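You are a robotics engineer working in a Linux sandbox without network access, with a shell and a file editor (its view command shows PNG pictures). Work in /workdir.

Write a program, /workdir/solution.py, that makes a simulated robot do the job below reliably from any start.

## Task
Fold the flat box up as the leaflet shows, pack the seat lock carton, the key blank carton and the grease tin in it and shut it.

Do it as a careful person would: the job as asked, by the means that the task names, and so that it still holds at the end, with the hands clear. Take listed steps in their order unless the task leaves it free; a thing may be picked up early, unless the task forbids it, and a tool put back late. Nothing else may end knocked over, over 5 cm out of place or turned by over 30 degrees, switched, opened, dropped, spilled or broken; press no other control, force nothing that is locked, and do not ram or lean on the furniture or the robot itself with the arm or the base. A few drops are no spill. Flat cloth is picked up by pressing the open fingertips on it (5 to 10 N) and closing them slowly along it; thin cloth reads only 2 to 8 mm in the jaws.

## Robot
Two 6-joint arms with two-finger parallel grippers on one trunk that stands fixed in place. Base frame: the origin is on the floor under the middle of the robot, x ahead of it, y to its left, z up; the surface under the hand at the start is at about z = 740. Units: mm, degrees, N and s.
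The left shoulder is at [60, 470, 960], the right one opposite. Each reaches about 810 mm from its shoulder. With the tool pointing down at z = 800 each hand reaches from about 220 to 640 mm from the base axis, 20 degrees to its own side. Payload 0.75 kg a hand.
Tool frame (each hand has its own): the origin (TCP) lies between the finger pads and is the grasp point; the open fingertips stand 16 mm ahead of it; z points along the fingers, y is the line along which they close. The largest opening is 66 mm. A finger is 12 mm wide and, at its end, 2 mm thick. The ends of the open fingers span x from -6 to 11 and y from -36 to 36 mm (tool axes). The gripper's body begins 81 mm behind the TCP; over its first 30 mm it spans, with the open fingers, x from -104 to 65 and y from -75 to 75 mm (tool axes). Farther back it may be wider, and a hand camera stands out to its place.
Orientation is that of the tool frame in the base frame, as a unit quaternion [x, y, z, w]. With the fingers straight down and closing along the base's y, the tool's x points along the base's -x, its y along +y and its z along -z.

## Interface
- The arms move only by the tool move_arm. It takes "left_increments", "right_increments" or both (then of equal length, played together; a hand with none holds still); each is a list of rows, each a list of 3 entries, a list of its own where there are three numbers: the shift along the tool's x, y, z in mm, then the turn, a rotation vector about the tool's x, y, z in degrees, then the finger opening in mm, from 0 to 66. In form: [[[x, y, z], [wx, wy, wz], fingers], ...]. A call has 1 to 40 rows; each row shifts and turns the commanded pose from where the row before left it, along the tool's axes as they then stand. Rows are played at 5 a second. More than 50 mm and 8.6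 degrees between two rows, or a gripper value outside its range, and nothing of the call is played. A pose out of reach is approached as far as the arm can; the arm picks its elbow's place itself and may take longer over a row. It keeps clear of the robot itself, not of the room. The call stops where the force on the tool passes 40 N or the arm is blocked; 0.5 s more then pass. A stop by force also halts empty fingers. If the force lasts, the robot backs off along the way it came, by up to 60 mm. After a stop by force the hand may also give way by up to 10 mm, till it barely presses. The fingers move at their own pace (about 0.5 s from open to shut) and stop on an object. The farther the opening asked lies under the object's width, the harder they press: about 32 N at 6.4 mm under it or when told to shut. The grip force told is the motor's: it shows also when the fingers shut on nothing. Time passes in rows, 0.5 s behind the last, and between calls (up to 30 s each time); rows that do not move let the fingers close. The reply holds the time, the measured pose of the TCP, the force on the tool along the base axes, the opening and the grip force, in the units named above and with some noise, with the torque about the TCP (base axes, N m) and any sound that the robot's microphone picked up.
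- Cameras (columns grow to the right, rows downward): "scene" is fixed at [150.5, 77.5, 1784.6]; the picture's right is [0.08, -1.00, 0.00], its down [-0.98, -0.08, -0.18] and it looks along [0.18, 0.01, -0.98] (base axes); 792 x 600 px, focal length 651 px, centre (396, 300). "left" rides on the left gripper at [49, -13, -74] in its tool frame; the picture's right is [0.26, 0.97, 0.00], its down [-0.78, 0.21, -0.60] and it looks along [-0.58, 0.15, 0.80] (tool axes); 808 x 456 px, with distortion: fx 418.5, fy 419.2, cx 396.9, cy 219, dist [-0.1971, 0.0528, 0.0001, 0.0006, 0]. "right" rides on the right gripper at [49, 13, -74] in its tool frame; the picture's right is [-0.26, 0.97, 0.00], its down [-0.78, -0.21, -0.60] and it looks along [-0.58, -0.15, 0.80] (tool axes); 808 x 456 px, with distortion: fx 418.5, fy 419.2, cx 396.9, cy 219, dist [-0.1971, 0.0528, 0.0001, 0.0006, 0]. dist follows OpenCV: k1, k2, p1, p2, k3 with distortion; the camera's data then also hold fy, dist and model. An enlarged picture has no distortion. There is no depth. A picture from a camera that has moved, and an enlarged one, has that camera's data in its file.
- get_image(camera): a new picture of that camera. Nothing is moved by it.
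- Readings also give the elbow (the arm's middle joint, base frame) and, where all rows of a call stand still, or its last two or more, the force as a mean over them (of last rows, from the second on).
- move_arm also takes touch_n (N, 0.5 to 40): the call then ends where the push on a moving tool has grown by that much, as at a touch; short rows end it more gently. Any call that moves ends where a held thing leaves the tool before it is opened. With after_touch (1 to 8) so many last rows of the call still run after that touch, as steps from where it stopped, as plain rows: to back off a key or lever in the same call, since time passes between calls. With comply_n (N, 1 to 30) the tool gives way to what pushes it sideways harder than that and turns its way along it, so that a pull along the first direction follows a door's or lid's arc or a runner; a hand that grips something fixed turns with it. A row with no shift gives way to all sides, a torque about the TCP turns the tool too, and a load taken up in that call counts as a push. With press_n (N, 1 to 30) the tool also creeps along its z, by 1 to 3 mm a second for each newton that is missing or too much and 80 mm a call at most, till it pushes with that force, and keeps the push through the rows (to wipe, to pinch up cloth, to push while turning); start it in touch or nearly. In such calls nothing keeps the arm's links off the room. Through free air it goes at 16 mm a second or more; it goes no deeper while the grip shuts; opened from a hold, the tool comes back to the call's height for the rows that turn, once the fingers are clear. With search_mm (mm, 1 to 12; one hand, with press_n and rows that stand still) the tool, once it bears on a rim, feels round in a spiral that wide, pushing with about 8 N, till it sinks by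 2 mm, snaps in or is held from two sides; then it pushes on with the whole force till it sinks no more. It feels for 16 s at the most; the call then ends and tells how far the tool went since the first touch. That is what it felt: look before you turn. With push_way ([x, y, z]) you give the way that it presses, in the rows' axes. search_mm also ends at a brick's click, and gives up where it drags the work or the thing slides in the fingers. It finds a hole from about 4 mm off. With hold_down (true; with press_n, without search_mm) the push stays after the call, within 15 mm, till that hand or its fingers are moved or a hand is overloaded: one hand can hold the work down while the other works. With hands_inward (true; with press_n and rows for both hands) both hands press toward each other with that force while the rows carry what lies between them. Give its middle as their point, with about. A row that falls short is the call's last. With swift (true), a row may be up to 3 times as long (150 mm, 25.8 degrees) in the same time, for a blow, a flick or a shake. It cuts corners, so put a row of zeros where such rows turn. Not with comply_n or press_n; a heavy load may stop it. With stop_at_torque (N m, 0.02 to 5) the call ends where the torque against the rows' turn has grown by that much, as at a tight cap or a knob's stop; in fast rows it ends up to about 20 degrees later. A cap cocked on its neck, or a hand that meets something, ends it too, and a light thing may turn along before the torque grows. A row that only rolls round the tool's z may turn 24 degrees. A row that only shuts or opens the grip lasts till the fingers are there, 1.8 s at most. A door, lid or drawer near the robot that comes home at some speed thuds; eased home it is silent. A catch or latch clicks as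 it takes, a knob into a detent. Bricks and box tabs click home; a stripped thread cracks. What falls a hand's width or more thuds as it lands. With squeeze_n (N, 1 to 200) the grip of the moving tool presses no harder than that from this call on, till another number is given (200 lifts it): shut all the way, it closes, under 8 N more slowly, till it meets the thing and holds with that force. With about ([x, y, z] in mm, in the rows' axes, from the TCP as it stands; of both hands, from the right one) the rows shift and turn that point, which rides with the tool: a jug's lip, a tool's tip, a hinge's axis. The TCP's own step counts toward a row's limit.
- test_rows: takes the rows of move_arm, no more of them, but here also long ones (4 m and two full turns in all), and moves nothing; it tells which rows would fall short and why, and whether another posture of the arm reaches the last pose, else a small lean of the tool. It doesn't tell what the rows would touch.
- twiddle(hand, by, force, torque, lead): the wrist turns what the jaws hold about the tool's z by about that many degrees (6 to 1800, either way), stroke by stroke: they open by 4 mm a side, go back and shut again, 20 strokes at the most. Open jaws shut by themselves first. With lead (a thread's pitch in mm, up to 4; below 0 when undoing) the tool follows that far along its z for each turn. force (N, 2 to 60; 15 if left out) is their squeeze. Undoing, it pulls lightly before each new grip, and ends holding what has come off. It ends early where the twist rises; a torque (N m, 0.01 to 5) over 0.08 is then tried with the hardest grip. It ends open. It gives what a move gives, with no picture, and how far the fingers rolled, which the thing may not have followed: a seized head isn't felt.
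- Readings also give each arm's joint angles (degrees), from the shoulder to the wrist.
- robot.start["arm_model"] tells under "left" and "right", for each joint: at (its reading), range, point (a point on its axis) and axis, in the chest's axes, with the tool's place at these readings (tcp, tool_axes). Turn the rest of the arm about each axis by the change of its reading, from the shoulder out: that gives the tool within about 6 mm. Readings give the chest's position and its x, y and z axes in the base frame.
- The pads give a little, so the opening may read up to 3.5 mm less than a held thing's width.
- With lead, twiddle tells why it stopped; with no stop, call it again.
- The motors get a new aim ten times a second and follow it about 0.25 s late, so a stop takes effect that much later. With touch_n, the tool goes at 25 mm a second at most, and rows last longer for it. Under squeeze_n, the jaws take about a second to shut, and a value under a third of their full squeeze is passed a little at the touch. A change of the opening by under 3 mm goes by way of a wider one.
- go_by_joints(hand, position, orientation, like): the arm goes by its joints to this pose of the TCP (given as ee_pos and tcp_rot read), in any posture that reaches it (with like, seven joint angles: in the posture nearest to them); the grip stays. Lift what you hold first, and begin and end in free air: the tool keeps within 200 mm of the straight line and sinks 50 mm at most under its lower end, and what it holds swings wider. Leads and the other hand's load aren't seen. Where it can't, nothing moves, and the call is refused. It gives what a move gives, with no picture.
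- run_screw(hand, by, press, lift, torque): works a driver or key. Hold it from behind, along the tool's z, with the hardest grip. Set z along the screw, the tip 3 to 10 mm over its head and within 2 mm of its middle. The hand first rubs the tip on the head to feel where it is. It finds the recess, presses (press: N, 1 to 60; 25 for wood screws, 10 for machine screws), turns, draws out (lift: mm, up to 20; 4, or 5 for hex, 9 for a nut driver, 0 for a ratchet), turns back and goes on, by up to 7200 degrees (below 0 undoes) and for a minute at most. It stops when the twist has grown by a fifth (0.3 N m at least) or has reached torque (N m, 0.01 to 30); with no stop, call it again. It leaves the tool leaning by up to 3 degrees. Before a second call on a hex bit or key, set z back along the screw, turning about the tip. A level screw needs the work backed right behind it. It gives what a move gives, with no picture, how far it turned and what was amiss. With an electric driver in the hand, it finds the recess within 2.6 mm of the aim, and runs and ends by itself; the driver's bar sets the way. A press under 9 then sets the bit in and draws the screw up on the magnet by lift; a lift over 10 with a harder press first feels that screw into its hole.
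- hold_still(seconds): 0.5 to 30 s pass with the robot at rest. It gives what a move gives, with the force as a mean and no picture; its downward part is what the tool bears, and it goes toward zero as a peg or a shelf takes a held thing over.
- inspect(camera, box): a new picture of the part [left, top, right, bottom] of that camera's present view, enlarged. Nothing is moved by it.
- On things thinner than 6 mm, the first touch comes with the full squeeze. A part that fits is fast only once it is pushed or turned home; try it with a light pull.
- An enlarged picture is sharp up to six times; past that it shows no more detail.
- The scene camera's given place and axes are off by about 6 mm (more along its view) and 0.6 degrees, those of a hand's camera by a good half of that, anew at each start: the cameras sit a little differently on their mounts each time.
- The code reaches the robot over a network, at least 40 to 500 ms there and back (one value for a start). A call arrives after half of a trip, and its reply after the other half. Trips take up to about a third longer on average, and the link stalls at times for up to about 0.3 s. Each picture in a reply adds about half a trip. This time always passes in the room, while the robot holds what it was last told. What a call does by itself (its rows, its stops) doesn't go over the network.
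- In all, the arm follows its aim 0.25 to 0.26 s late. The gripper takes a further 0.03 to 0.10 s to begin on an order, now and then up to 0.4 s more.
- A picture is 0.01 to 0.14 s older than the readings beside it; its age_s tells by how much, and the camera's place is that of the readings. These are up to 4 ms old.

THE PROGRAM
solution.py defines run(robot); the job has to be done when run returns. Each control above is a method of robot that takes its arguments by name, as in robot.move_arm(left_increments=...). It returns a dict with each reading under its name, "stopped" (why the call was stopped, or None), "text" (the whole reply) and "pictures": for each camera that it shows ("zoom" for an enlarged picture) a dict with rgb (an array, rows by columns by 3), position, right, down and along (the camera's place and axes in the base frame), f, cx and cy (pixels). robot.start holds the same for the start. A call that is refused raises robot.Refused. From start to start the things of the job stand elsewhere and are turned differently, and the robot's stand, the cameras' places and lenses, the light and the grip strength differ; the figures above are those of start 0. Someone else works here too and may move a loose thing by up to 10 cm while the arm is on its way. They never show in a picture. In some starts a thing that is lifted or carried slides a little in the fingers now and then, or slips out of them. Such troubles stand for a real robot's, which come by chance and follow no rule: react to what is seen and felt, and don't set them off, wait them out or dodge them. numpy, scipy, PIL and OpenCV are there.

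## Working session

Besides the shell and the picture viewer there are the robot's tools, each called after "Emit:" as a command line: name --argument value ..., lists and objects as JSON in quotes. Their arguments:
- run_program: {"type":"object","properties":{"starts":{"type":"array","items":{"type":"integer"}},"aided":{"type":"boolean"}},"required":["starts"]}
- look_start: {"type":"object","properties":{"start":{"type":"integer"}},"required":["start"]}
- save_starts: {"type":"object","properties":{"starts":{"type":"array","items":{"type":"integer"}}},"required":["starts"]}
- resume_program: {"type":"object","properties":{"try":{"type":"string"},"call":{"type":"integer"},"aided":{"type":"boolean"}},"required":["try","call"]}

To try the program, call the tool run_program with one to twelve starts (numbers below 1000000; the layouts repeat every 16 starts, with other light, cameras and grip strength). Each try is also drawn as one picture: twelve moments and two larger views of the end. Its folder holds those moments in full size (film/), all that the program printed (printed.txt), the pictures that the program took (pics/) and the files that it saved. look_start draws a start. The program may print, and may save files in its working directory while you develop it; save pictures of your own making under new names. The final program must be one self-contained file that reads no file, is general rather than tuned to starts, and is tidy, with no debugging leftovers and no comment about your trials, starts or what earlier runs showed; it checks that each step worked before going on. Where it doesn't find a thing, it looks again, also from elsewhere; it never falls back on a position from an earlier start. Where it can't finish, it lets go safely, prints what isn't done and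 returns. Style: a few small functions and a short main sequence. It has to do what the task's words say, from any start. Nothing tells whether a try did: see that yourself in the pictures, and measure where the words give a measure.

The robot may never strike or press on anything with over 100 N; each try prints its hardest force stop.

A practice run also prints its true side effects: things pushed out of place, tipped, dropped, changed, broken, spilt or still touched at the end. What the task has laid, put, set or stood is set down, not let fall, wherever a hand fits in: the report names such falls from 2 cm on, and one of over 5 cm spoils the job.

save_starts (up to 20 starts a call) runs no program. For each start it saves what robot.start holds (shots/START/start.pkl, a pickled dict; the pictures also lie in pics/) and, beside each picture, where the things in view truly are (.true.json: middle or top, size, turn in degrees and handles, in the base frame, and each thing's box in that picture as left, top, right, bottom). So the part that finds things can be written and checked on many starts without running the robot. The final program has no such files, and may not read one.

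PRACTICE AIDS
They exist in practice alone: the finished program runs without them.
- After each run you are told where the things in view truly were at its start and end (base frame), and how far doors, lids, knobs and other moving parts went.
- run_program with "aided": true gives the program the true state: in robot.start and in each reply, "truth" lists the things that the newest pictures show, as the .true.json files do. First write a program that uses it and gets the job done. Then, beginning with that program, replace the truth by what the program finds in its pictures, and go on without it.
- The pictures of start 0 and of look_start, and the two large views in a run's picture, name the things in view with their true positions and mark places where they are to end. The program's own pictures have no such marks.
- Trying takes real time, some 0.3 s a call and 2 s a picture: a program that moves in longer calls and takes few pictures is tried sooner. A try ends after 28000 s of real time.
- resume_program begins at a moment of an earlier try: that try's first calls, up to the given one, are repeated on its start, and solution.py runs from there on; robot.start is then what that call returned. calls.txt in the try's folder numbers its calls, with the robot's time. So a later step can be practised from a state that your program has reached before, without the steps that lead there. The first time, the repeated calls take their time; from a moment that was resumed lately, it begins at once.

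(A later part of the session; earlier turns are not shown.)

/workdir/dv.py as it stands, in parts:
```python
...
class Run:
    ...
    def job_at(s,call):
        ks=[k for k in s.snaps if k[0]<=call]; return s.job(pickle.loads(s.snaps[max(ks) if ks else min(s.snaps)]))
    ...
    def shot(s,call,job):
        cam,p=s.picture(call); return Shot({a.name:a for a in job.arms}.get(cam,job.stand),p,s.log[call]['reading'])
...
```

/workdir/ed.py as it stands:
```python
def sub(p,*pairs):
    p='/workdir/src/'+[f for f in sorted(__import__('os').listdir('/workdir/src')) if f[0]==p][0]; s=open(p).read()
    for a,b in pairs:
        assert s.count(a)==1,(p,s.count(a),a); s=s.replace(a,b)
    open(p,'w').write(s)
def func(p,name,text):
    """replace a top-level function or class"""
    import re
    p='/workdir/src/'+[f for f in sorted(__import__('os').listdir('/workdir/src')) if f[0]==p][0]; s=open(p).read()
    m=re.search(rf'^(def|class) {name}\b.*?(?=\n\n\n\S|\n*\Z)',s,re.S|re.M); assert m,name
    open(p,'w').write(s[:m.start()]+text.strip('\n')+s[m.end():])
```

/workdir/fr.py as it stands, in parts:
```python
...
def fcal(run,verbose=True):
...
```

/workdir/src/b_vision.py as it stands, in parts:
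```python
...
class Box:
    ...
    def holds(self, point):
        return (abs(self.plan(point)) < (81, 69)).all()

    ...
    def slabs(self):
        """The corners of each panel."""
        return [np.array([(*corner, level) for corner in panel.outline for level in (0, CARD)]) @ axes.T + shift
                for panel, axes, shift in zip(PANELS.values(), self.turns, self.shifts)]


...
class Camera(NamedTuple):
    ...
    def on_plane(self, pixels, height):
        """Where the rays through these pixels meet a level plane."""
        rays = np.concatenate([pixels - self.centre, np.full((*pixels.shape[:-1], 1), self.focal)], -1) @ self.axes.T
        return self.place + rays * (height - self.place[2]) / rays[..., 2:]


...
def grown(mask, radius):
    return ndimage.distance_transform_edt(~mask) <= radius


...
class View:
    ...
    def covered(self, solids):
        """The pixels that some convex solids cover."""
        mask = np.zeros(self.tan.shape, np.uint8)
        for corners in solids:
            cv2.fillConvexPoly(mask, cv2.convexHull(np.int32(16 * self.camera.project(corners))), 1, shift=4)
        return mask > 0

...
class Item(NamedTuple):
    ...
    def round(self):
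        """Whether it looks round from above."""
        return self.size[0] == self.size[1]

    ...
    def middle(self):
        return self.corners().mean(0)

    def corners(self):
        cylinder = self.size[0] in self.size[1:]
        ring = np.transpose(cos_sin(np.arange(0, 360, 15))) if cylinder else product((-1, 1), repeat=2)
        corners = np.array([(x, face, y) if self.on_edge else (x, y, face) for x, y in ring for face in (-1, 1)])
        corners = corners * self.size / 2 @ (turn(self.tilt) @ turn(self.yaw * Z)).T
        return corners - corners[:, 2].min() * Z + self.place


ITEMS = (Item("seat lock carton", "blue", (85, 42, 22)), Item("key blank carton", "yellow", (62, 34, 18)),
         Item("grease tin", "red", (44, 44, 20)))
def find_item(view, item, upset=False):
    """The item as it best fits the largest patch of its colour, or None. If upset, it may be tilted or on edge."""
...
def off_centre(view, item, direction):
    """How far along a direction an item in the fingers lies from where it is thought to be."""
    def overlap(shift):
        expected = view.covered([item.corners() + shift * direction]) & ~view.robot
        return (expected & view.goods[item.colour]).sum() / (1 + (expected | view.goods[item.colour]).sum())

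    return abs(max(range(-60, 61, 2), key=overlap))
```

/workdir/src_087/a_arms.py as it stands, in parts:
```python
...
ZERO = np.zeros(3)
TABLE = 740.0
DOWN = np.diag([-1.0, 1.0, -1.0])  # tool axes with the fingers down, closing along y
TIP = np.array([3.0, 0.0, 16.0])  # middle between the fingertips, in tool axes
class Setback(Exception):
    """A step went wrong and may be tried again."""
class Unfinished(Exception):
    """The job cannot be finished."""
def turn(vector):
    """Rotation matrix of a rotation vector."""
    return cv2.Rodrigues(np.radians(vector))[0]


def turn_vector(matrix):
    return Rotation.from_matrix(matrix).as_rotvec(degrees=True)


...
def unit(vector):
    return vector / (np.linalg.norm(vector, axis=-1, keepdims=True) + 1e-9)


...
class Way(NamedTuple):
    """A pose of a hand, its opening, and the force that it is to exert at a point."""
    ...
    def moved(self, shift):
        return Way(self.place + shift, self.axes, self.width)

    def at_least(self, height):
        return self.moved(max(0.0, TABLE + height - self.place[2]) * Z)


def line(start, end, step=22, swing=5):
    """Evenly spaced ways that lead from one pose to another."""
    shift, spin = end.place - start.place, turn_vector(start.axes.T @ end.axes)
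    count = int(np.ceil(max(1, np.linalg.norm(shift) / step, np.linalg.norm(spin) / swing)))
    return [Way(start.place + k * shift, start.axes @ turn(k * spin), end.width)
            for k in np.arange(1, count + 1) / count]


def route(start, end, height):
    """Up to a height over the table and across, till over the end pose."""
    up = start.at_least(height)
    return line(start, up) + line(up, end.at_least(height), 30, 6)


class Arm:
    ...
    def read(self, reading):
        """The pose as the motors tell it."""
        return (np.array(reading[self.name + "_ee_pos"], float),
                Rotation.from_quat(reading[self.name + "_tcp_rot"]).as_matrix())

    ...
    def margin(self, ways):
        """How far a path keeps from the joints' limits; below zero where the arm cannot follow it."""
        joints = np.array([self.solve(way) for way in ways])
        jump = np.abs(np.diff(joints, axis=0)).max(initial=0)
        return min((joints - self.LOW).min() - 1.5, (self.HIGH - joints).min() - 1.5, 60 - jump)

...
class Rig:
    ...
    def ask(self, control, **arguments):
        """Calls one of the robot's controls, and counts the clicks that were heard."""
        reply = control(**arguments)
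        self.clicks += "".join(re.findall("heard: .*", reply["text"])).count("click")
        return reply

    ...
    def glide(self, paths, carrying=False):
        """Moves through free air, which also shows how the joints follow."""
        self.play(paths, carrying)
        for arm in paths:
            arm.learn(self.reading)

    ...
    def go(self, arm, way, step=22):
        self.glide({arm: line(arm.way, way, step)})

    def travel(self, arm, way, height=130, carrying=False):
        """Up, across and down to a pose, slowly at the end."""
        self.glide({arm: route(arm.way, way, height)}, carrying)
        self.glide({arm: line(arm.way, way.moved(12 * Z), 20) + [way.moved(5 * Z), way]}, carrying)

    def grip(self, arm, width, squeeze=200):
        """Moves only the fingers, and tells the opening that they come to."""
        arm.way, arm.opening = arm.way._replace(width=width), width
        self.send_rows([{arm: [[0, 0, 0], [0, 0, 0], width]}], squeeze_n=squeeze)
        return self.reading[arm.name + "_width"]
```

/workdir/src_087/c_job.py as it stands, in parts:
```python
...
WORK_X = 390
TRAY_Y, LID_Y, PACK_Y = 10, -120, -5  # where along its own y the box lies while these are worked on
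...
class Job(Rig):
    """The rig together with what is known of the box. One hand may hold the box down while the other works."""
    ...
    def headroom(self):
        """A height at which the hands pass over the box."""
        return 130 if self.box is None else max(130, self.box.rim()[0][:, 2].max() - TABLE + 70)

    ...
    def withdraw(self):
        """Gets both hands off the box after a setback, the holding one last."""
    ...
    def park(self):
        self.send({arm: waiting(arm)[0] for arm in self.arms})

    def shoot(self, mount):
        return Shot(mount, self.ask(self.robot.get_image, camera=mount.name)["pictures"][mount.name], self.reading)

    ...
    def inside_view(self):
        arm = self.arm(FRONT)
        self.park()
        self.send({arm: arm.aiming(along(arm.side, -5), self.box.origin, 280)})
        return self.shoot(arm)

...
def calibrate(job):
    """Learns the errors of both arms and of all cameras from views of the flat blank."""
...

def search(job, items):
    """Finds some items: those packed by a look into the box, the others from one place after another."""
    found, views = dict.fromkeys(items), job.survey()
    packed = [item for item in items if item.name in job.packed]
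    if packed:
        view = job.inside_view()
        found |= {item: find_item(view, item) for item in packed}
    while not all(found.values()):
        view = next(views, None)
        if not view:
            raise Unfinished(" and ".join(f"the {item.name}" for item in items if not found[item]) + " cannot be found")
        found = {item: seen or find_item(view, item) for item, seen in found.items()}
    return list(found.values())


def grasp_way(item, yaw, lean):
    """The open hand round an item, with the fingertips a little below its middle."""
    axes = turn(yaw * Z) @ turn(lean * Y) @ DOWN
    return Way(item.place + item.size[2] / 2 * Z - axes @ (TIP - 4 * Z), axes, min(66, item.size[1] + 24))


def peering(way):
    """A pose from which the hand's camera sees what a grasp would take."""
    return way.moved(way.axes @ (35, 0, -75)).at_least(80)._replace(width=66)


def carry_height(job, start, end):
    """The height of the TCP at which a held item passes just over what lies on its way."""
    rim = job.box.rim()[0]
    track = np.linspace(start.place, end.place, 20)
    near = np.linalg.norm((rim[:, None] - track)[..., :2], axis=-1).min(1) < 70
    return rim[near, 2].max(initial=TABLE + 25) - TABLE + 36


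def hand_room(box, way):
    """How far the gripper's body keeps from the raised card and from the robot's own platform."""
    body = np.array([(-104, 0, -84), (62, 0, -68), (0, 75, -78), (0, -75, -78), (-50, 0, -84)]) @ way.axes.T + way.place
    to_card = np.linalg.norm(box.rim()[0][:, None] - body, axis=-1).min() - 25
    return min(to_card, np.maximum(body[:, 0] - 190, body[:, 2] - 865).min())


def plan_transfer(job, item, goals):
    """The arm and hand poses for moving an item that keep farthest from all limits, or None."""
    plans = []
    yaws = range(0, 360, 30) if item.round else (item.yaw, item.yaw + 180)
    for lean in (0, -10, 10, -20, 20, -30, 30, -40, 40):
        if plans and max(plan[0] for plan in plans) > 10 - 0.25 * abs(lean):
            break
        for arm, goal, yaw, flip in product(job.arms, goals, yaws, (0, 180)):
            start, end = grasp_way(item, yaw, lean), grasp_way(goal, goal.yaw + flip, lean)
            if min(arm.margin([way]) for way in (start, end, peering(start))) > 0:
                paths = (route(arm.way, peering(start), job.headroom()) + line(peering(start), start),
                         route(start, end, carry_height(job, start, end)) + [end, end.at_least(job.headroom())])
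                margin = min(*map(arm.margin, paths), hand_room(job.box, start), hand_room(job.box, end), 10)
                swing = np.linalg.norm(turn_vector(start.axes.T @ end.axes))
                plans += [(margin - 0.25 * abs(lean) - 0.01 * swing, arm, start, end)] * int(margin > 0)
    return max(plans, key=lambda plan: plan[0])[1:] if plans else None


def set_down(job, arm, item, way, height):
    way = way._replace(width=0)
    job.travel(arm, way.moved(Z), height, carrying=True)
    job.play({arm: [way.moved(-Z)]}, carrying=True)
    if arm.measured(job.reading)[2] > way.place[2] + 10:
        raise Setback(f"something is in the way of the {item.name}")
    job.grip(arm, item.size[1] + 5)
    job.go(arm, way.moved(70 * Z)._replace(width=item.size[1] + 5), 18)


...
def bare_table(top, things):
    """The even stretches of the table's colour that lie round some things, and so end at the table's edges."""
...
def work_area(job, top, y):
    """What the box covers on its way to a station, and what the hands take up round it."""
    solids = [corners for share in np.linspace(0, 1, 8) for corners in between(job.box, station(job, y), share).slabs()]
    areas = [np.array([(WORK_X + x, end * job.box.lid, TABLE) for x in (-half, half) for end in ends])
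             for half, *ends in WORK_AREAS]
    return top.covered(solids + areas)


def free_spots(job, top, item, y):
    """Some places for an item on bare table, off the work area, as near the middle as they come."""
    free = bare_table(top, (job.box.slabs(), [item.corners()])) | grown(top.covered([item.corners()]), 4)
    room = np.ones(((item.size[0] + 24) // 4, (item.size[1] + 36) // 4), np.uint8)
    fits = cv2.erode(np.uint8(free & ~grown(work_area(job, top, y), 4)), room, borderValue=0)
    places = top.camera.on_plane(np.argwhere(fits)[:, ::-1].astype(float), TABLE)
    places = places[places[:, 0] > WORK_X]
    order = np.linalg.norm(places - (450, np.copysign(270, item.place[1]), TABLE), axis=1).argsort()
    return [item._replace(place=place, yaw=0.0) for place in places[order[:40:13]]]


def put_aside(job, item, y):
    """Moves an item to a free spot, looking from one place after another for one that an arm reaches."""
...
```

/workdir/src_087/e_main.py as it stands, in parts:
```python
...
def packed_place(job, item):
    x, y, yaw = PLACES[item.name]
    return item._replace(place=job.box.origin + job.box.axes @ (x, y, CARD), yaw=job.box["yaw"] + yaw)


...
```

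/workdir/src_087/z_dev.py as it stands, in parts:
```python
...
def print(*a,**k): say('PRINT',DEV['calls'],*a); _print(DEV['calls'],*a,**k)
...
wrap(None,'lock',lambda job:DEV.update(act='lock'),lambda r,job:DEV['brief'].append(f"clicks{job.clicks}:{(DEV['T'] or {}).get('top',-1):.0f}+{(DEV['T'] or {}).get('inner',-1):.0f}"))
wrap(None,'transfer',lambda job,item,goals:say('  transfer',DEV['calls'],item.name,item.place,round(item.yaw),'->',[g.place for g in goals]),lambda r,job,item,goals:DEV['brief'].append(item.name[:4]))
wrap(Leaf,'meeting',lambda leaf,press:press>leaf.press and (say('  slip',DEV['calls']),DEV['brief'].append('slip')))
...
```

```bash
cd /workdir; cat > e.py <<'EOF'
from ed import *
sub('a',('''    def at_least(self, height):
        return self.moved(max(0.0, TABLE + height - self.place[2]) * Z)
''','''    def at_least(self, height):
        return self.moved(max(0.0, TABLE + height - self.place[2]) * Z)

    @property
    def up(self):
        """The most upward direction in which the fingers slide off what lies between them."""
        return unit(Z - self.axes[2, 1] * self.axes[:, 1])
'''),
('''    def travel(self, arm, way, height=130, carrying=False):
        """Up, across and down to a pose, slowly at the end."""
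        self.glide({arm: route(arm.way, way, height)}, carrying)
        self.glide({arm: line(arm.way, way.moved(12 * Z), 20) + [way.moved(5 * Z), way]}, carrying)
''','''    def travel(self, arm, way, height=130, carrying=False, up=Z):
        """Up, across and down to a pose, slowly at the end."""
        self.glide({arm: route(arm.way, way.moved(40 * (up - Z)), height)}, carrying)
        self.glide({arm: line(arm.way, way.moved(12 * up), 20) + [way.moved(5 * up), way]}, carrying)
'''))
func('c','search','''
def search(job, items):
    """Finds some items: those packed by a look into the box, the others from one place after another."""
    found, views, survey = dict.fromkeys(items), [], job.survey()
    packed = [item for item in items if item.name in job.packed]
    if packed:
        view = job.inside_view()
        found |= {item: find_item(view, item) for item in packed}
    while not all(found.values()) and (view := next(survey, None)):
        found = {item: seen or find_item(view, item) for item, seen in found.items()}
        views.append(view)
    return [seen or search_upset(job, item, views) for item, seen in found.items()]


def search_upset(job, item, views):
    """Roughly where an item is that nowhere lies flat."""
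    job.packed.discard(item.name)
    for view in (*views, job.inside_view()):
        if seen := find_item(view, item, upset=True):
            return seen._replace(size=item.size)
    raise Unfinished(f"the {item.name} cannot be found")
''')
func('c','grasp_way','''
def grasp_way(item, yaw, lean):
    """The open hand round an item, with the fingertips a little below its middle."""
    axes = turn(item.tilt) @ turn(yaw * Z) @ turn(lean * Y) @ DOWN
    return Way(item.middle - axes @ (TIP - 4 * Z), axes, min(66, item.size[1] + 24))
''')
func('c','carry_height','''
def carry_height(job, item, start, end):
    """The height of the TCP at which a held item passes just over what lies on its way."""
    rim = job.box.rim()[0]
    track = np.linspace(start.place, end.place, 20)
    near = np.linalg.norm((rim[:, None] - track)[..., :2], axis=-1).min(1) < 70
    return rim[near, 2].max(initial=TABLE + 25) - TABLE + item.middle[2] - item.place[2] + 26
''')
sub('c',('''route(start, end, carry_height(job, start, end)) + [end, end.at_least(job.headroom())])''',
 '''route(start, end, carry_height(job, item, start, end)) + [end, end.at_least(job.headroom())])'''),
('''way.moved(70 * Z)._replace(width=item.size[1] + 5), 18)''','''way.moved(70 * way.up)._replace(width=item.size[1] + 5), 18)'''))
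func('c','transfer','''
def close_in(job, item, goals):
    """Plans a transfer and checks it with the hand's camera, till the item is where the plan has it."""
    for _ in range(4):
        plan = plan_transfer(job, item, goals)
        if not plan:
            raise Setback(f"no arm can take the {item.name} there")
        arm, start, end = plan
        job.travel(arm, peering(start), job.headroom())
        view = job.shoot(arm)
        seen = find_item(view, item) or find_item(view, item, upset=True)
        if not seen or item.on_edge > seen.on_edge:
            raise Setback(f"the {item.name} is gone")
        if seen.on_edge > item.on_edge:
            put_aside(job, seen, PACK_Y)
            raise Setback(f"the {item.name} stood on edge and had to be laid flat")
        swing = 0 if item.round else (seen.yaw - item.yaw + 90) % 180 - 90
        change = turn(seen.tilt) @ turn(swing * Z) @ turn(item.tilt).T
        if np.linalg.norm(seen.middle - item.middle) < 10 and np.linalg.norm(turn_vector(change)) < 8:
            start = Way(seen.middle + change @ (start.place - item.middle), change @ start.axes, start.width)
            return seen, arm, start, end
        item = seen
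    raise Setback(f"the {item.name} does not lie still")


def transfer(job, item, goals):
    """Moves an item to one of some goals. If it cannot get there, it is put back."""
    item, arm, start, end = close_in(job, item, goals)
    if job.box.holds(item.place):
        start = start._replace(width=item.size[1] + 10)
    job.travel(arm, start, start.place[2] - TABLE + 40, up=start.up)
    held = -6 < job.grip(arm, 0, squeeze=15) - item.size[1] < 3
    if not held or off_centre(job.shoot(arm), item, np.cross(start.axes[:, 1], turn(item.tilt) @ Z)) > 10:
        job.grip(arm, start.width)
        raise Setback(f"missed the {item.name}")
    height = carry_height(job, item, start, end)
    try:
        set_down(job, arm, item, end, height)
    except Setback:
        if item.size[1] - 6 < job.reading[arm.name + "_width"] < item.size[1] + 3:
            set_down(job, arm, item, start, height)
        raise
''')
func('c','free_spots','''
def free_spots(job, top, item, y):
    """Some places for an item on bare table, off the work area. One on edge is set down so tilted that it lies down."""
    free = bare_table(top, (job.box.slabs(), [item.corners()])) | grown(top.covered([item.corners()]), 4)
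    room = np.ones(((item.size[0] + 24) // 4, (max(item.size[1:]) + 36) // 4), np.uint8)
    fits = cv2.erode(np.uint8(free & ~grown(work_area(job, top, y), 4)), room, borderValue=0)
    places = top.camera.on_plane(np.argwhere(fits)[:, ::-1].astype(float), TABLE)
    places = places[places[:, 0] > WORK_X]
    order = np.linalg.norm(places - (450, np.copysign(270, item.place[1]), TABLE), axis=1).argsort()
    return [item._replace(place=place, yaw=0.0, tilt=roll * X)
            for place in places[order[:40:13]] for roll in ((-40, 40) if item.on_edge else (0,))]
''')
sub('e',('''yaw=job.box["yaw"] + yaw)''','''yaw=job.box["yaw"] + yaw, tilt=ZERO)'''))
EOF
PYTHONPATH=. python3 e.py; awk 'length>120' src/[a-e]*.py; python3 - <<'EOF'
import cv2,numpy as np
ims=[cv2.resize(cv2.imread(f'runs/085_start209/pics/{n}.png'),(808,456)) for n in ('516_right','528_left')]
cv2.imwrite('pics/m.png',np.hstack(ims))
EOF
```

```text
(no output)
```

View /workdir/pics/m.png

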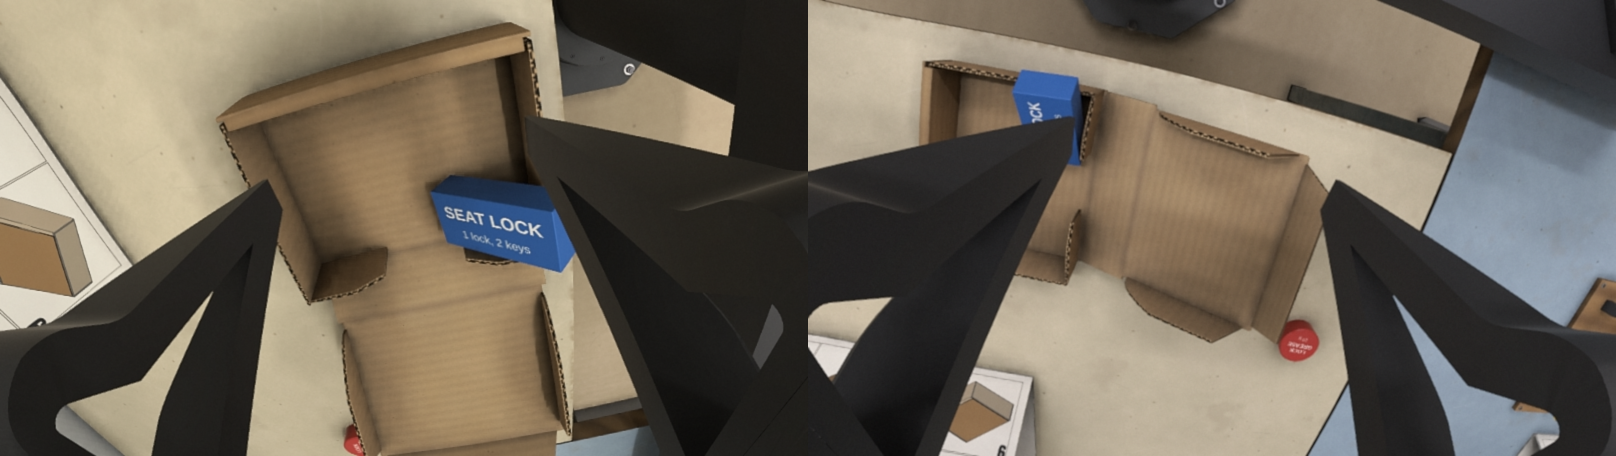

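```bash
cd /workdir; cat > x6.py <<'EOF'

def truth_of(job,name):
    r=job.ask(job.robot.get_image,camera='scene')
    t=[t for t in r['truth'] if t['name']==name]
    return t and (np.round(t[0]['centre']),round(t[0]['yaw']),round(t[0].get('tilt',0)))
def stand_up(job,item,rng):
    item,arm,start,end=close_in(job,item,[item])
    best=[]
    for a,yaw,sw,s in product([arm],range(0,360,30) if item.round else (item.yaw+90,item.yaw-90),rng.uniform(-70,70,4),(1,-1)):
        w0=grasp_way(item,yaw,40*s)._replace(width=66); ax=turn((yaw+sw)*Z)@turn(-42*s*Y)@DOWN
        w1=Way(item.place+(item.size[1]/2+2.5)*Z-ax@(TIP-4*Z),ax,0)
        m=min(a.margin(route(a.way,w0,110)+[w0]+route(w0,w1,70)+[w1,w1.at_least(130)]),hand_room(job.box,w0),hand_room(job.box,w1))
        best.append((min(m,8)+rng.uniform(0,1),w0,w1))
    m,w0,w1=max(best,key=lambda b:b[0])
    if m<1: raise Setback('no plan to stand')
    job.travel(arm,w0,110); w=job.grip(arm,0,squeeze=15)
    job.travel(arm,w1,70); job.grip(arm,66); job.go(arm,w1.moved(80*Z)._replace(width=66)); return w
def experiment(robot):
    job=Job(robot); calibrate(job); rng=np.random.default_rng(int(abs(job.box['x'])*100))
    for model in (ITEMS[2],ITEMS[1],ITEMS[2],ITEMS[1]):
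        try:
            item,=search(job,[model]); w=stand_up(job,item,rng); job.park(); out=[model.name[:3],DEV['calls'],round(w),truth_of(job,model.name)]
        except Setback as e:
            _print(model.name,'stand failed',e); job.withdraw(); continue
        try:
            item,=search(job,[model]); transfer(job,item,[item._replace(tilt=ZERO)]); out.append('plain transfer')
        except Setback as e:
            out.append(str(e)[-40:]); job.withdraw()
        job.park(); _print(*out,'->',DEV['calls'],truth_of(job,model.name))
EOF
./build dev exp=x6.py; python3 -c "import solution"
```

```text
(no output)
```

Emit:
run_program --starts '[215,216,218]' --aided true

```text
start 215: the program ran to its end; ended at 313 s after 167 calls; force stops 0; side effects: none; picture: runs/088_start215/film.png
truly, at the start (base frame, mm): flat box middle [390.0, -153.0, 741.0], turned -3.0 degrees; seat lock carton middle [603.0, -414.0, 751.0], turned -55.0 degrees; flat box inside top [390.0, -152.0, 743.0], turned -3.0 degrees; key blank carton middle [385.0, -519.0, 749.0], turned 137.0 degrees; grease tin middle [312.0, 196.0, 750.0], turned -135.0 degrees; flat box left back ear middle [289.0, -57.0, 741.0], turned to 0.0 degrees (shut 90.0, open 0.0); flat box left lid wing middle [303.0, 34.0, 741.0], turned to 0.0 degrees (shut 90.0, open 0.0); flat box back wall middle [394.0, -61.0, 741.0], turned to -0.0 degrees (shut 90.0, open 0.0); flat box lid middle [398.0, 27.0, 741.0], turned to 0.0 degrees (shut 90.0, open 0.0); flat box left side middle [285.0, -149.0, 741.0], turned to -0.0 degrees (shut 90.0, open 0.0); flat box lid flap middle [401.0, 109.0, 741.0], turned to 0.0 degrees (shut 90.0, open 0.0); flat box right lid wing middle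 [492.0, 25.0, 741.0], turned to 0.0 degrees (shut 90.0, open 0.0); flat box right back ear middle [499.0, -66.0, 741.0], turned to 0.0 degrees (shut 90.0, open 0.0); flat box left front ear middle [281.0, -244.0, 741.0], turned to -0.0 degrees (shut 90.0, open 0.0); flat box front wall middle [386.0, -246.0, 741.0], turned to -0.0 degrees (shut 90.0, open 0.0); flat box right side middle [495.0, -158.0, 741.0], turned to -0.0 degrees (shut 90.0, open 0.0)
truly, at the end (base frame, mm): flat box middle [390.0, -154.0, 742.0], turned -3.0 degrees; seat lock carton middle [603.0, -414.0, 751.0], turned -55.0 degrees; flat box inside top [390.0, -152.0, 743.0], turned -3.0 degrees; key blank carton middle [469.0, -357.0, 749.0], turned -3.0 degrees; grease tin middle [313.0, 202.0, 762.0], turned 102.0 degrees; flat box inner wall middle [383.0, -300.0, 742.0], turned to -0.0 degrees (shut 90.0, open 0.0); flat box wall top middle [384.0, -273.0, 742.0], turned to -0.0 degrees (shut 90.0, open 0.0); flat box left front ear middle [280.0, -244.0, 742.0], turned to -0.0 degrees (shut 90.0, open 0.0)
truly, parts that move: flat box left back ear turns from 90 (shut) to 0 (open) degrees: 0 at the start, 0 to 0 on the way, 0 at the end; flat box left lid wing turns from 90 (shut) to 0 (open) degrees: 0 at the start, 0 to 0 on the way, -0 at the end; flat box back wall turns from 90 (shut) to 0 (open) degrees: -0 at the start, -0 to -0 on the way, 0 at the end; flat box lid turns from 90 (shut) to 0 (open) degrees: 0 at the start, 0 to 0 on the way, 0 at the end; flat box left side turns from 90 (shut) to 0 (open) degrees: -0 at the start, -0 to -0 on the way, -0 at the end; flat box lid flap turns from 90 (shut) to 0 (open) degrees: 0 at the start, 0 to 0 on the way, 0 at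 the end; flat box right lid wing turns from 90 (shut) to 0 (open) degrees: 0 at the start, 0 to 0 on the way, 0 at the end; flat box right back ear turns from 90 (shut) to 0 (open) degrees: 0 at the start, 0 to 0 on the way, 0 at the end
gre 64 43 (array([317., 202., 762.]), 95, 83) missed the grease tin -> 76 (array([313., 202., 762.]), 102, 83)
key 89 61 (array([ 390., -517.,  757.]), 71, 90) on stood on edge and had to be laid flat -> 111 (array([ 445., -356.,  749.]), 1, 0)
grease tin stand failed the grease tin is gone
key 136 61 (array([ 452., -353.,  759.]), -65, 90) on stood on edge and had to be laid flat -> 166 (array([ 469., -357.,  749.]), -3, 180)
BRIEF 167 cpu26 313.1 SETBACK@73 key  SETBACK@108 SETBACK@121 key  SETBACK@163 | None

start 216: the program ran to its end; ended at 222 s after 134 calls; force stops 0; side effects: none; picture: runs/088_start216/film.png
truly, at the start (base frame, mm): flat box middle [412.0, -1.0, 741.0], turned 19.0 degrees; seat lock carton middle [446.0, -297.0, 751.0], turned -119.0 degrees; flat box inside top [411.0, 0.0, 743.0], turned 19.0 degrees; key blank carton middle [338.0, -325.0, 749.0], turned 176.0 degrees; grease tin middle [439.0, 394.0, 750.0], turned -37.0 degrees; flat box left front ear middle [344.0, -126.0, 741.0], turned to -0.0 degrees (shut 90.0, open 0.0); flat box back wall middle [381.0, 86.0, 741.0], turned to -0.0 degrees (shut 90.0, open 0.0); flat box lid middle [352.0, 169.0, 741.0], turned to 0.0 degrees (shut 90.0, open 0.0); flat box left lid wing middle [261.0, 140.0, 741.0], turned to 0.0 degrees (shut 90.0, open 0.0); flat box left back ear middle [282.0, 51.0, 741.0], turned to 0.0 degrees (shut 90.0, open 0.0); flat box left side middle [312.0, -36.0, 741.0], turned to -0.0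 degrees (shut 90.0, open 0.0); flat box wall top middle [451.0, -114.0, 741.0], turned to -0.0 degrees (shut 90.0, open 0.0); flat box front wall middle [442.0, -89.0, 741.0], turned to -0.0 degrees (shut 90.0, open 0.0); flat box inner wall middle [460.0, -139.0, 741.0], turned to 0.0 degrees (shut 90.0, open 0.0); flat box lid flap middle [324.0, 247.0, 741.0], turned to 0.0 degrees (shut 90.0, open 0.0); flat box right lid wing middle [440.0, 203.0, 741.0], turned to 0.0 degrees (shut 90.0, open 0.0)
truly, at the end (base frame, mm): flat box middle [412.0, -1.0, 741.0], turned 19.0 degrees; seat lock carton middle [446.0, -297.0, 751.0], turned -119.0 degrees; flat box inside top [411.0, 0.0, 743.0], turned 19.0 degrees; key blank carton middle [549.0, -296.0, 749.0], turned 177.0 degrees; grease tin middle [520.0, 326.0, 750.0], turned -50.0 degrees; flat box inner wall middle [460.0, -139.0, 741.0], turned to 0.0 degrees (shut 90.0, open 0.0); flat box wall top middle [451.0, -114.0, 741.0], turned to -0.0 degrees (shut 90.0, open 0.0); flat box front wall middle [442.0, -89.0, 741.0], turned to -0.0 degrees (shut 90.0, open 0.0); flat box right front ear middle [542.0, -56.0, 741.0], turned to -0.0 degrees (shut 90.0, open 0.0); flat box left front ear middle [344.0, -126.0, 741.0], turned to -0.0 degrees (shut 90.0, open 0.0); flat box right side middle [511.0, 33.0, 741.0], turned to -0.0 degrees (shut 90.0, open 0.0); flat box left side middle [312.0, -36.0, 741.0], turned to -0.0 degrees (shut 90.0, open 0.0); box leaflet middle [687.0, 57.0, 873.0], turned -98.0 degrees; flat box lid flap middle [324.0, 247.0, 741.0], turned to 0.0 degrees (shut 90.0, open 0.0)
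truly, parts that move: flat box left front ear turns from 90 (shut) to 0 (open) degrees: -0 at the start, -0 to -0 on the way, -0 at the end; flat box back wall turns from 90 (shut) to 0 (open) degrees: -0 at the start, -0 to -0 on the way, -0 at the end; flat box lid turns from 90 (shut) to 0 (open) degrees: 0 at the start, 0 to 0 on the way, 0 at the end; flat box left lid wing turns from 90 (shut) to 0 (open) degrees: 0 at the start, 0 to 0 on the way, 0 at the end; flat box left back ear turns from 90 (shut) to 0 (open) degrees: 0 at the start, 0 to 0 on the way, 0 at the end; flat box left side turns from 90 (shut) to 0 (open) degrees: -0 at the start, -0 to -0 on the way, -0 at the end; flat box wall top turns from 90 (shut) to 0 (open) degrees: -0 at the start, -0 to -0 on the way, -0 at the end; flat box front wall turns from 90 (shut) to 0 (open) degrees: -0 at the start, -0 to -0 on the way, -0 at the end
gre 64 43 (array([439., 390., 762.]), -62, 83) missed the grease tin -> 76 (array([437., 395., 762.]), -37, 83)
key blank carton stand failed out of reach
grease tin stand failed the grease tin stood on edge and had to be laid flat
key blank carton stand failed the key blank carton stood on edge and had to be laid flat
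BRIEF 134 cpu23 221.7 SETBACK@73 SETBACK@85 grea SETBACK@108 key  SETBACK@132 | None

start 218: the program ran to its end; ended at 352 s after 184 calls; force stops 0; side effects: none; picture: runs/088_start218/film.png
truly, at the start (base frame, mm): flat box middle [403.0, 30.0, 741.0], turned -173.0 degrees; seat lock carton middle [513.0, -290.0, 751.0], turned 165.0 degrees; flat box inside top [403.0, 28.0, 743.0], turned -173.0 degrees; key blank carton middle [325.0, -299.0, 749.0], turned -147.0 degrees; grease tin middle [362.0, 345.0, 750.0], turned -97.0 degrees; flat box right front ear middle [287.0, 112.0, 741.0], turned to -0.0 degrees (shut 90.0, open 0.0); flat box wall top middle [389.0, 149.0, 741.0], turned to -0.0 degrees (shut 90.0, open 0.0); flat box front wall middle [392.0, 122.0, 741.0], turned to -0.0 degrees (shut 90.0, open 0.0); flat box inner wall middle [385.0, 175.0, 741.0], turned to 0.0 degrees (shut 90.0, open 0.0); flat box right side middle [298.0, 17.0, 741.0], turned to 0.0 degrees (shut 90.0, open 0.0); flat box right lid wing middle [331.0, -163.0, 741.0], turned to 0.0 degrees (shut 90.0, open 0.0); flat box left front ear middle [496.0, 137.0, 741.0], turned to -0.0 degrees (shut 90.0, open 0.0); flat box lid flap middle [435.0, -231.0, 741.0], turned to 0.0 degrees (shut 90.0, open 0.0); flat box lid middle [425.0, -149.0, 741.0], turned to -0.0 degrees (shut 90.0, open 0.0); flat box left side middle [507.0, 43.0, 741.0], turned to -0.0 degrees (shut 90.0, open 0.0); flat box right back ear middle [310.0, -74.0, 741.0], turned to 0.0 degrees (shut 90.0, open 0.0)
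truly, at the end (base frame, mm): flat box middle [403.0, 30.0, 741.0], turned -173.0 degrees; seat lock carton middle [513.0, -290.0, 751.0], turned 165.0 degrees; flat box inside top [403.0, 28.0, 743.0], turned -173.0 degrees; key blank carton middle [441.0, -345.0, 749.0], turned -177.0 degrees; grease tin middle [507.0, 280.0, 762.0], turned -66.0 degrees
truly, parts that move: flat box right front ear turns from 90 (shut) to 0 (open) degrees: -0 at the start, -0 to -0 on the way, -0 at the end; flat box wall top turns from 90 (shut) to 0 (open) degrees: -0 at the start, -0 to -0 on the way, -0 at the end; flat box front wall turns from 90 (shut) to 0 (open) degrees: -0 at the start, -0 to -0 on the way, -0 at the end; flat box inner wall turns from 90 (shut) to 0 (open) degrees: 0 at the start, 0 to 0 on the way, 0 at the end; flat box right side turns from 90 (shut) to 0 (open) degrees: 0 at the start, 0 to 0 on the way, 0 at the end; flat box right lid wing turns from 90 (shut) to 0 (open) degrees: 0 at the start, 0 to 0 on the way, 0 at the end; flat box left front ear turns from 90 (shut) to 0 (open) degrees: -0 at the start, -0 to -0 on the way, -0 at the end; flat box lid flap turns from 90 (shut) to 0 (open) degrees: 0 at the start, 0 to 0 on the way, 0 at the end
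gre 64 42 (array([361., 349., 762.]), -34, 83) in stood on edge and had to be laid flat -> 86 (array([511., 294., 750.]), 64, 180)
key 100 61 (array([ 326., -304.,  757.]), 172, 90) on stood on edge and had to be laid flat -> 122 (array([ 439., -341.,  749.]), -176, 0)
gre 135 42 (array([510., 282., 762.]), -51, 83) missed the grease tin -> 147 (array([507., 280., 762.]), -66, 83)
key 161 61 (array([ 445., -336.,  757.]), 139, 90) on stood on edge and had to be laid flat -> 183 (array([ 441., -345.,  749.]), -177, 180)
BRIEF 184 cpu26 351.4 grea SETBACK@83 key  SETBACK@119 SETBACK@144 key  SETBACK@180 | None
```

```bash
cd /workdir; sed -n 12,40p dv.py | cut -c1-220; cat t24.py | cut -c1-220; ls runs | grep -E "^08[0-9]" | tr '\n' ' '
```

```text
    def job(s,st):
        j=Job.__new__(Job); j.arms=[Arm.__new__(Arm) for _ in 'lr']; j.stand=Stand(); restore(j,st); return j
    def job_at(s,call):
        ks=[k for k in s.snaps if k[0]<=call]; return s.job(pickle.loads(s.snaps[max(ks) if ks else min(s.snaps)]))
    def picture(s,call):
        (cam,p),=s.log[call]['pictures'].items(); assert cam in s.file[call],(cam,s.file[call]); return cam,dict(p,rgb=cv2.imread(s.file[call])[...,::-1].copy())
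    def shot(s,call,job):
        cam,p=s.picture(call); return Shot({a.name:a for a in job.arms}.get(cam,job.stand),p,s.log[call]['reading'])
def draw(view,box=None,items=(),color=(0,255,0)):
    im=view.rgb[...,::-1].copy()
    if box is not None:
        for c in box.slabs(): cv2.polylines(im,[np.int32(16*view.camera.project(c[1::2]))],True,color,1,cv2.LINE_AA,4)
    for it in items:
        if it: cv2.polylines(im,[cv2.convexHull(np.int32(16*view.camera.project(it.corners())))],True,(255,0,255),1,cv2.LINE_AA,4)
    return im
def sheet(ims,cols,scale=1,out='/workdir/pics/m.png'):
    ims=[cv2.resize(i,None,fx=scale,fy=scale,interpolation=cv2.INTER_AREA) for i in ims]; h=max(i.shape[0] for i in ims); w=max(i.shape[1] for i in ims)
    S=np.zeros((h*((len(ims)+cols-1)//cols),w*cols,3),np.uint8)
    for k,i in enumerate(ims): S[k//cols*h:k//cols*h+i.shape[0],k%cols*w:k%cols*w+i.shape[1]]=i if i.ndim==3 else i[...,None]
    cv2.imwrite(out,S)
exec(open('dv.py').read())
np.set_printoptions(precision=2,suppress=True,linewidth=200)
def load(i,cam='scene'):
    s=pickle.load(open(f'shots/{i}/start.pkl','rb')); T=json.load(open(f'shots/{i}/pics/000_scene.true.json')); T=T if isinstance(T,list) else T['things']
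    b=[t for t in T if t['name']=='flat box'][0]; flip=abs(b['yaw'])>90
    box=Box(-1 if flip else 1,dict(x=b['centre'][0],y=b['centre'][1],yaw=(b['yaw']+90)%180-90))
    return View(*pinhole(s['pictures'][cam])),box,T
if __name__=='__main__':
  rows=[]
  for i in sorted(map(int,os.listdir('shots'))):
    v,box,T=load(i); t=v.from_above(); ins=t.covered(box.slabs())
    card=ndimage.binary_erosion(ins,iterations=5)&t.clear; ring=grown(ins,13)&~grown(ins,4)&t.clear
    if card.sum()<50: print(i,'hidden'); continue
    F=np.stack([t.tan,t.red-t.green,t.green-t.blue,t.green],-1); a,b=np.median(F[card],0),np.median(F[ring],0)
    rows.append((i,*a,*b,*(a-b),np.median(t.cardness(box)[card]),locate([v],Box(box.lid,dict(x=410,y=0)),90)[1] if 0 else 0))
  R=np.array(rows); print('diff tan,rg,gb,g: mean',R[:,9:13].mean(0),'sd',R[:,9:13].std(0),'min',R[:,9:13].min(0),'max',R[:,9:13].max(0))
  for r in R[np.argsort(R[:,9])][:10]: print(r)
080_start100 080_start101 080_start13 080_start139 080_start17 080_start9 081_start9 082_start9 083_start101 083_start108 083_start111 083_start126 083_start131 083_start135 083_start139 083_start152 084_start108 085_start200 085_start201 085_start202 085_start203 085_start204 085_start205 085_start206 085_start207 085_start208 085_start209 085_start210 085_start211 086_start126 086_start139 086_start207 086_start209 087_start212 087_start213 087_start214 087_start215 087_start216 087_start217 087_start218 087_start219 087_start220 087_start221 087_start222 087_start223 088_start215 088_start216 088_start218 
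```

```bash
cd /workdir; cat > t30.py <<'EOF'
# costs of flat / edge / tilted fits in close views
exec(open('dv.py').read())
np.set_printoptions(precision=1,suppress=True,linewidth=200)
_ls=least_squares; COST=[]
def least_squares(*a,**k):
    r=_ls(*a,**k); COST.append(r.cost); return r
rows=[]
for name in sys.argv[1:]:
    R=Run(name)
    if R.snaps: job=R.job_at(100)
    else:
        exec(open('fr.py').read().split('\n',2)[2]); job=fcal(name,False)[0]
    for c in R.calls:
        L=R.log[c]; cam=list(L['pictures'])[0]
        if cam not in('left','right') or c<50 or L['reading'][cam+'_width']<62 or L['reading'][cam+'_ee_pos'][2]>890: continue
        tcp=np.array(L['reading'][cam+'_ee_pos'])
        for it in ITEMS:
            t=[t for t in L.get('truth',[]) if t['name']==it.name]
            if not t or np.linalg.norm((np.array(t[0]['centre'])-tcp)[:2])>100: continue
            sh=R.shot(c,job); COST.clear(); f=find_item(sh,it)
            if not COST: continue
            cf=min(COST); COST.clear(); u=find_item(sh,it,True); t=t[0]
            print(name[-3:],c,it.name[:3],'tilt',round(t.get('tilt',0)),'flat',bool(f),f'{cf:.1f} edge {min(COST[:2]):.1f} tilted {min(COST[2:]):.1f}',u and ('EDGE' if u.on_edge else 'flat',np.round(u.tilt[:2]),u.middle-t['centre']))
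EOF
python3 t30.py 088_start215 088_start216 088_start218 > /tmp/a.txt 2>&1 & python3 t30.py 083_start101 083_start108 083_start111 083_start126 083_start131 083_start135 083_start139 083_start152 > /tmp/b.txt 2>&1; wait; sed 's/array//g' /tmp/a.txt /tmp/b.txt
```

```text
215 56 gre tilt 0 flat True 2.9 edge 24.2 tilted 1.7 ('flat', ([ 4., 10.]), ([ 6.3, -3. ,  3. ]))
215 69 gre tilt 83 flat True 13.9 edge 13.6 tilted 13.2 None
215 81 key tilt 0 flat True 1.8 edge 30.1 tilted 1.7 ('flat', ([-1., -0.]), ([ 4. , -1.6, -2.1]))
215 94 key tilt 90 flat False 23.9 edge 2.2 tilted 13.5 ('EDGE', ([0, 0]), ([ 5.9,  0.5, -2.3]))
215 99 key tilt 90 flat False 22.0 edge 1.4 tilted 10.5 ('EDGE', ([0, 0]), ([ 5.3, -1. , -2. ]))
215 116 gre tilt 83 flat False 14.7 edge 12.3 tilted 13.9 ('EDGE', ([0, 0]), ([ 4.7, -1.4, -2.6]))
215 121 gre tilt 83 flat True 14.4 edge 5.5 tilted 14.0 ('EDGE', ([0, 0]), ([ 5.6, -4.7, -1.9]))
215 128 key tilt 0 flat True 1.3 edge 29.8 tilted 1.2 ('flat', ([0., 0.]), ([ 6. , -2.9, -2.3]))
215 149 key tilt 90 flat False 23.3 edge 1.6 tilted 16.4 ('EDGE', ([0, 0]), ([ 3.9,  0.1, -2.8]))
215 154 key tilt 90 flat False 22.7 edge 1.9 tilted 5.1 ('EDGE', ([0, 0]), ([ 4. ,  0.1, -3.6]))
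216 56 gre tilt 0 flat True 3.3 edge 22.9 tilted 1.7 ('flat', ([-8., -6.]), ([-5.1,  2.9,  2.8]))
216 69 gre tilt 83 flat True 15.3 edge 13.1 tilted 12.5 ('flat', ([ 18., -15.]), ([-4. ,  0.7, -3.8]))
216 81 key tilt 0 flat True 2.0 edge 28.8 tilted 1.9 ('flat', ([-1.,  0.]), ([-5.8,  2.6, -4.2]))
216 94 gre tilt 83 flat False 15.2 edge 5.8 tilted 14.4 ('EDGE', ([0, 0]), ([-3.7,  0.7, -1.8]))
216 99 gre tilt 83 flat False 14.6 edge 12.5 tilted 13.8 ('EDGE', ([0, 0]), ([-2.5,  1. , -3.1]))
216 118 key tilt 90 flat False 15.5 edge 2.9 tilted 6.0 ('EDGE', ([0, 0]), ([-3.2,  2.5, -2.8]))
216 123 key tilt 90 flat False 22.3 edge 1.4 tilted 15.5 ('EDGE', ([0, 0]), ([-3.8,  3.5, -2.8]))
218 56 gre tilt 0 flat True 2.8 edge 23.4 tilted 1.4 ('flat', ([-9., -7.]), ([3.1, 2.8, 3.1]))
218 69 gre tilt 83 flat False 17.6 edge 6.8 tilted 8.7 ('EDGE', ([0, 0]), ([ 4.7,  2.7, -1.1]))
218 74 gre tilt 83 flat False 14.7 edge 6.9 tilted 14.3 ('EDGE', ([0, 0]), ([ 5. ,  0.2, -2.2]))
218 91 key tilt 0 flat True 1.5 edge 29.5 tilted 1.5 ('flat', ([-0., -0.]), ([ 9.1,  2.8, -3.1]))
218 105 key tilt 90 flat False 21.4 edge 1.9 tilted 14.3 ('EDGE', ([0, 0]), ([ 6.1,  2.1, -3. ]))
218 110 key tilt 90 flat False 21.7 edge 2.0 tilted 16.2 ('EDGE', ([0, 0]), ([ 9.5,  1.1, -3.3]))
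218 127 gre tilt 180 flat True 0.8 edge 20.8 tilted 0.8 ('flat', ([-0.,  0.]), ([ 5.2,  1.9, -0.3]))
218 140 gre tilt 83 flat True 15.0 edge 11.0 tilted 13.7 ('EDGE', ([0, 0]), ([ 5. , -0.2, -1.8]))
218 152 key tilt 0 flat True 1.5 edge 29.5 tilted 1.5 ('flat', ([0., 0.]), ([10.1,  1.7, -2.7]))
218 166 sea tilt 0 flat True 2.4 edge 12.7 tilted 2.0 ('flat', ([-2.,  1.]), ([ 7.3,  2.7, -0.8]))
218 166 key tilt 90 flat False 22.8 edge 2.2 tilted 13.4 ('EDGE', ([0, 0]), ([ 6.8,  3.3, -3.1]))
218 171 sea tilt 0 flat False 7.2 edge 14.2 tilted 5.6 None
218 171 key tilt 90 flat False 22.8 edge 2.3 tilted 14.8 ('EDGE', ([0, 0]), ([ 9.7,  0.8, -3.2]))
101 67 sea tilt 0 flat True 2.0 edge 33.2 tilted 2.0 ('flat', ([0., 0.]), ([ 1.8,  1.6, -3.7]))
101 85 key tilt 0 flat True 1.9 edge 15.7 tilted 1.7 ('flat', ([2., 0.]), ([ 1.8,  0.6, -0.8]))
101 88 key tilt 0 flat True 1.0 edge 29.9 tilted 1.0 ('flat', ([0., 0.]), ([ 1.7,  1. , -1.7]))
101 91 key tilt 0 flat True 1.5 edge 29.3 tilted 1.5 ('flat', ([-0.,  0.]), ([ 2.3,  0.8, -2.3]))
101 397 sea tilt 0 flat True 1.9 edge 32.3 tilted 1.8 ('flat', ([1., 0.]), ([ 1.9,  1.3, -3.1]))
101 581 sea tilt 0 flat True 1.6 edge 26.8 tilted 8.1 ('flat', ([  0., -32.]), ([-1.7,  1. , 18.6]))
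101 605 key tilt 0 flat True 1.4 edge 29.2 tilted 1.2 ('flat', ([1., 0.]), ([ 2.8,  1.7, -1.7]))
101 629 gre tilt 0 flat True 2.0 edge 10.9 tilted 1.9 ('flat', ([-0.,  1.]), ([-0.1,  0.7,  0.1]))
108 57 key tilt 0 flat True 1.5 edge 28.9 tilted 1.5 ('flat', ([0., 0.]), ([ 0.8, -0.2, -2.9]))
108 428 sea tilt 0 flat True 1.2 edge 29.4 tilted 1.2 ('flat', ([0., 0.]), ([-0. , -1.9, -2.2]))
108 448 key tilt 0 flat True 1.9 edge 29.0 tilted 1.7 ('flat', ([0., 2.]), ([ 1.4, -1.9, -0.7]))
108 466 gre tilt 0 flat True 2.7 edge 11.7 tilted 2.3 ('flat', ([2., 3.]), ([ 1.9, -2.2,  1. ]))
111 57 sea tilt 0 flat True 2.4 edge 30.1 tilted 2.3 ('flat', ([-2., -1.]), ([ 7.4,  1.6, -1.9]))
111 429 sea tilt 0 flat True 1.2 edge 33.7 tilted 1.2 ('flat', ([-0.,  0.]), ([ 6.7,  0.7, -2.4]))
111 449 key tilt 0 flat True 1.8 edge 28.3 tilted 1.8 ('flat', ([0., 0.]), ([ 9.1, -0.1, -1.8]))
111 469 gre tilt 0 flat True 2.3 edge 10.3 tilted 2.0 ('flat', ([ 3., -0.]), ([ 4.1, -1.7,  0.5]))
126 57 sea tilt 0 flat True 1.9 edge 27.5 tilted 1.8 ('flat', ([-0.,  0.]), ([ 2.6,  1.3, -3. ]))
126 71 key tilt 0 flat True 1.9 edge 29.0 tilted 1.7 ('flat', ([-1.,  0.]), ([ 2.5,  1. , -3. ]))
126 87 key tilt 0 flat True 1.9 edge 29.1 tilted 1.9 ('flat', ([-0.,  0.]), ([ 2.8,  1.1, -3.8]))
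126 460 sea tilt 0 flat True 2.7 edge 32.2 tilted 2.8 ('flat', ([0., 0.]), ([ 3.9, -1.6, -4.2]))
126 480 key tilt 0 flat True 1.9 edge 25.5 tilted 13.5 ('flat', ([ -3., -14.]), ([ 0.9, -1.4,  5.6]))
126 500 gre tilt 0 flat True 3.7 edge 22.1 tilted 1.9 ('flat', ([11.,  2.]), ([ 5.8, -1.9,  2.4]))
131 57 key tilt 0 flat True 3.5 edge 30.0 tilted 3.4 ('flat', ([ 1., -2.]), ([ 0.6, -4.4, -2.8]))
131 71 gre tilt 0 flat True 3.2 edge 21.8 tilted 1.6 ('flat', ([  1., -11.]), ([ 1.2, -4.6,  3. ]))
131 483 sea tilt 0 flat True 1.5 edge 38.1 tilted 1.5 ('flat', ([-0.,  0.]), ([ 1.3, -3.7, -2.4]))
131 503 key tilt 0 flat True 2.2 edge 29.7 tilted 2.0 ('flat', ([-0.,  2.]), ([ 2.3, -5. , -1.3]))
131 523 gre tilt 0 flat True 2.6 edge 12.1 tilted 2.4 ('flat', ([3., 1.]), ([ 2.7, -4.9,  0.2]))
135 63 gre tilt 0 flat True 3.1 edge 23.8 tilted 1.9 ('flat', ([  2., -12.]), ([ 2.4, -0.5,  3.4]))
135 529 sea tilt 0 flat True 1.0 edge 36.9 tilted 1.0 ('flat', ([-0.,  0.]), ([ 6.5,  1.5, -1.3]))
135 553 key tilt 0 flat True 1.4 edge 29.5 tilted 1.3 ('flat', ([ 0., -0.]), ([ 7.1, -1.1, -2. ]))
135 575 key tilt 0 flat True 1.9 edge 29.1 tilted 1.8 ('flat', ([0., 0.]), ([ 7.7, -0.7, -1.9]))
135 595 gre tilt 0 flat True 2.3 edge 10.6 tilted 2.1 ('flat', ([ 2., -1.]), ([4.9, 0.1, 0.5]))
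139 70 sea tilt 0 flat True 1.7 edge 23.3 tilted 1.6 ('flat', ([-1., -1.]), ([ 2.7,  5.1, -2.5]))
139 93 gre tilt 0 flat True 2.6 edge 10.3 tilted 2.3 ('flat', ([2., 3.]), ([2.1, 3.4, 1.2]))
139 565 sea tilt 0 flat True 1.7 edge 33.4 tilted 1.7 ('flat', ([0., 0.]), ([ 2.6,  4.5, -2.2]))
139 591 key tilt 0 flat True 1.5 edge 29.0 tilted 1.4 ('flat', ([ 1., -0.]), ([ 3.2,  2.1, -2.3]))
139 617 gre tilt 0 flat True 2.4 edge 10.2 tilted 2.1 ('flat', ([ 3., -1.]), ([1.1, 3.1, 1.2]))
139 637 sea tilt 0 flat False 13.9 edge 19.6 tilted 10.0 None
139 637 key tilt 0 flat True 1.6 edge 30.5 tilted 1.6 ('flat', ([ 0., -1.]), ([ 4.6,  3.2, -2.6]))
139 637 gre tilt 0 flat False 12.8 edge 16.0 tilted 17.0 None
152 57 sea tilt 0 flat True 2.5 edge 32.0 tilted 14.4 None
152 71 key tilt 0 flat True 1.8 edge 29.1 tilted 1.8 ('flat', ([ 1., -0.]), ([-0.9,  4.4, -2.8]))
152 487 sea tilt 0 flat True 1.6 edge 31.9 tilted 1.6 ('flat', ([0., 0.]), ([-1. ,  5.3, -2.8]))
152 507 key tilt 0 flat True 1.2 edge 26.1 tilted 13.7 ('flat', ([ -4., -17.]), ([-2. ,  5.2,  7.2]))
152 527 gre tilt 0 flat True 2.2 edge 10.5 tilted 2.1 ('flat', ([1., 1.]), ([-4.7,  3. , -0.2]))
```

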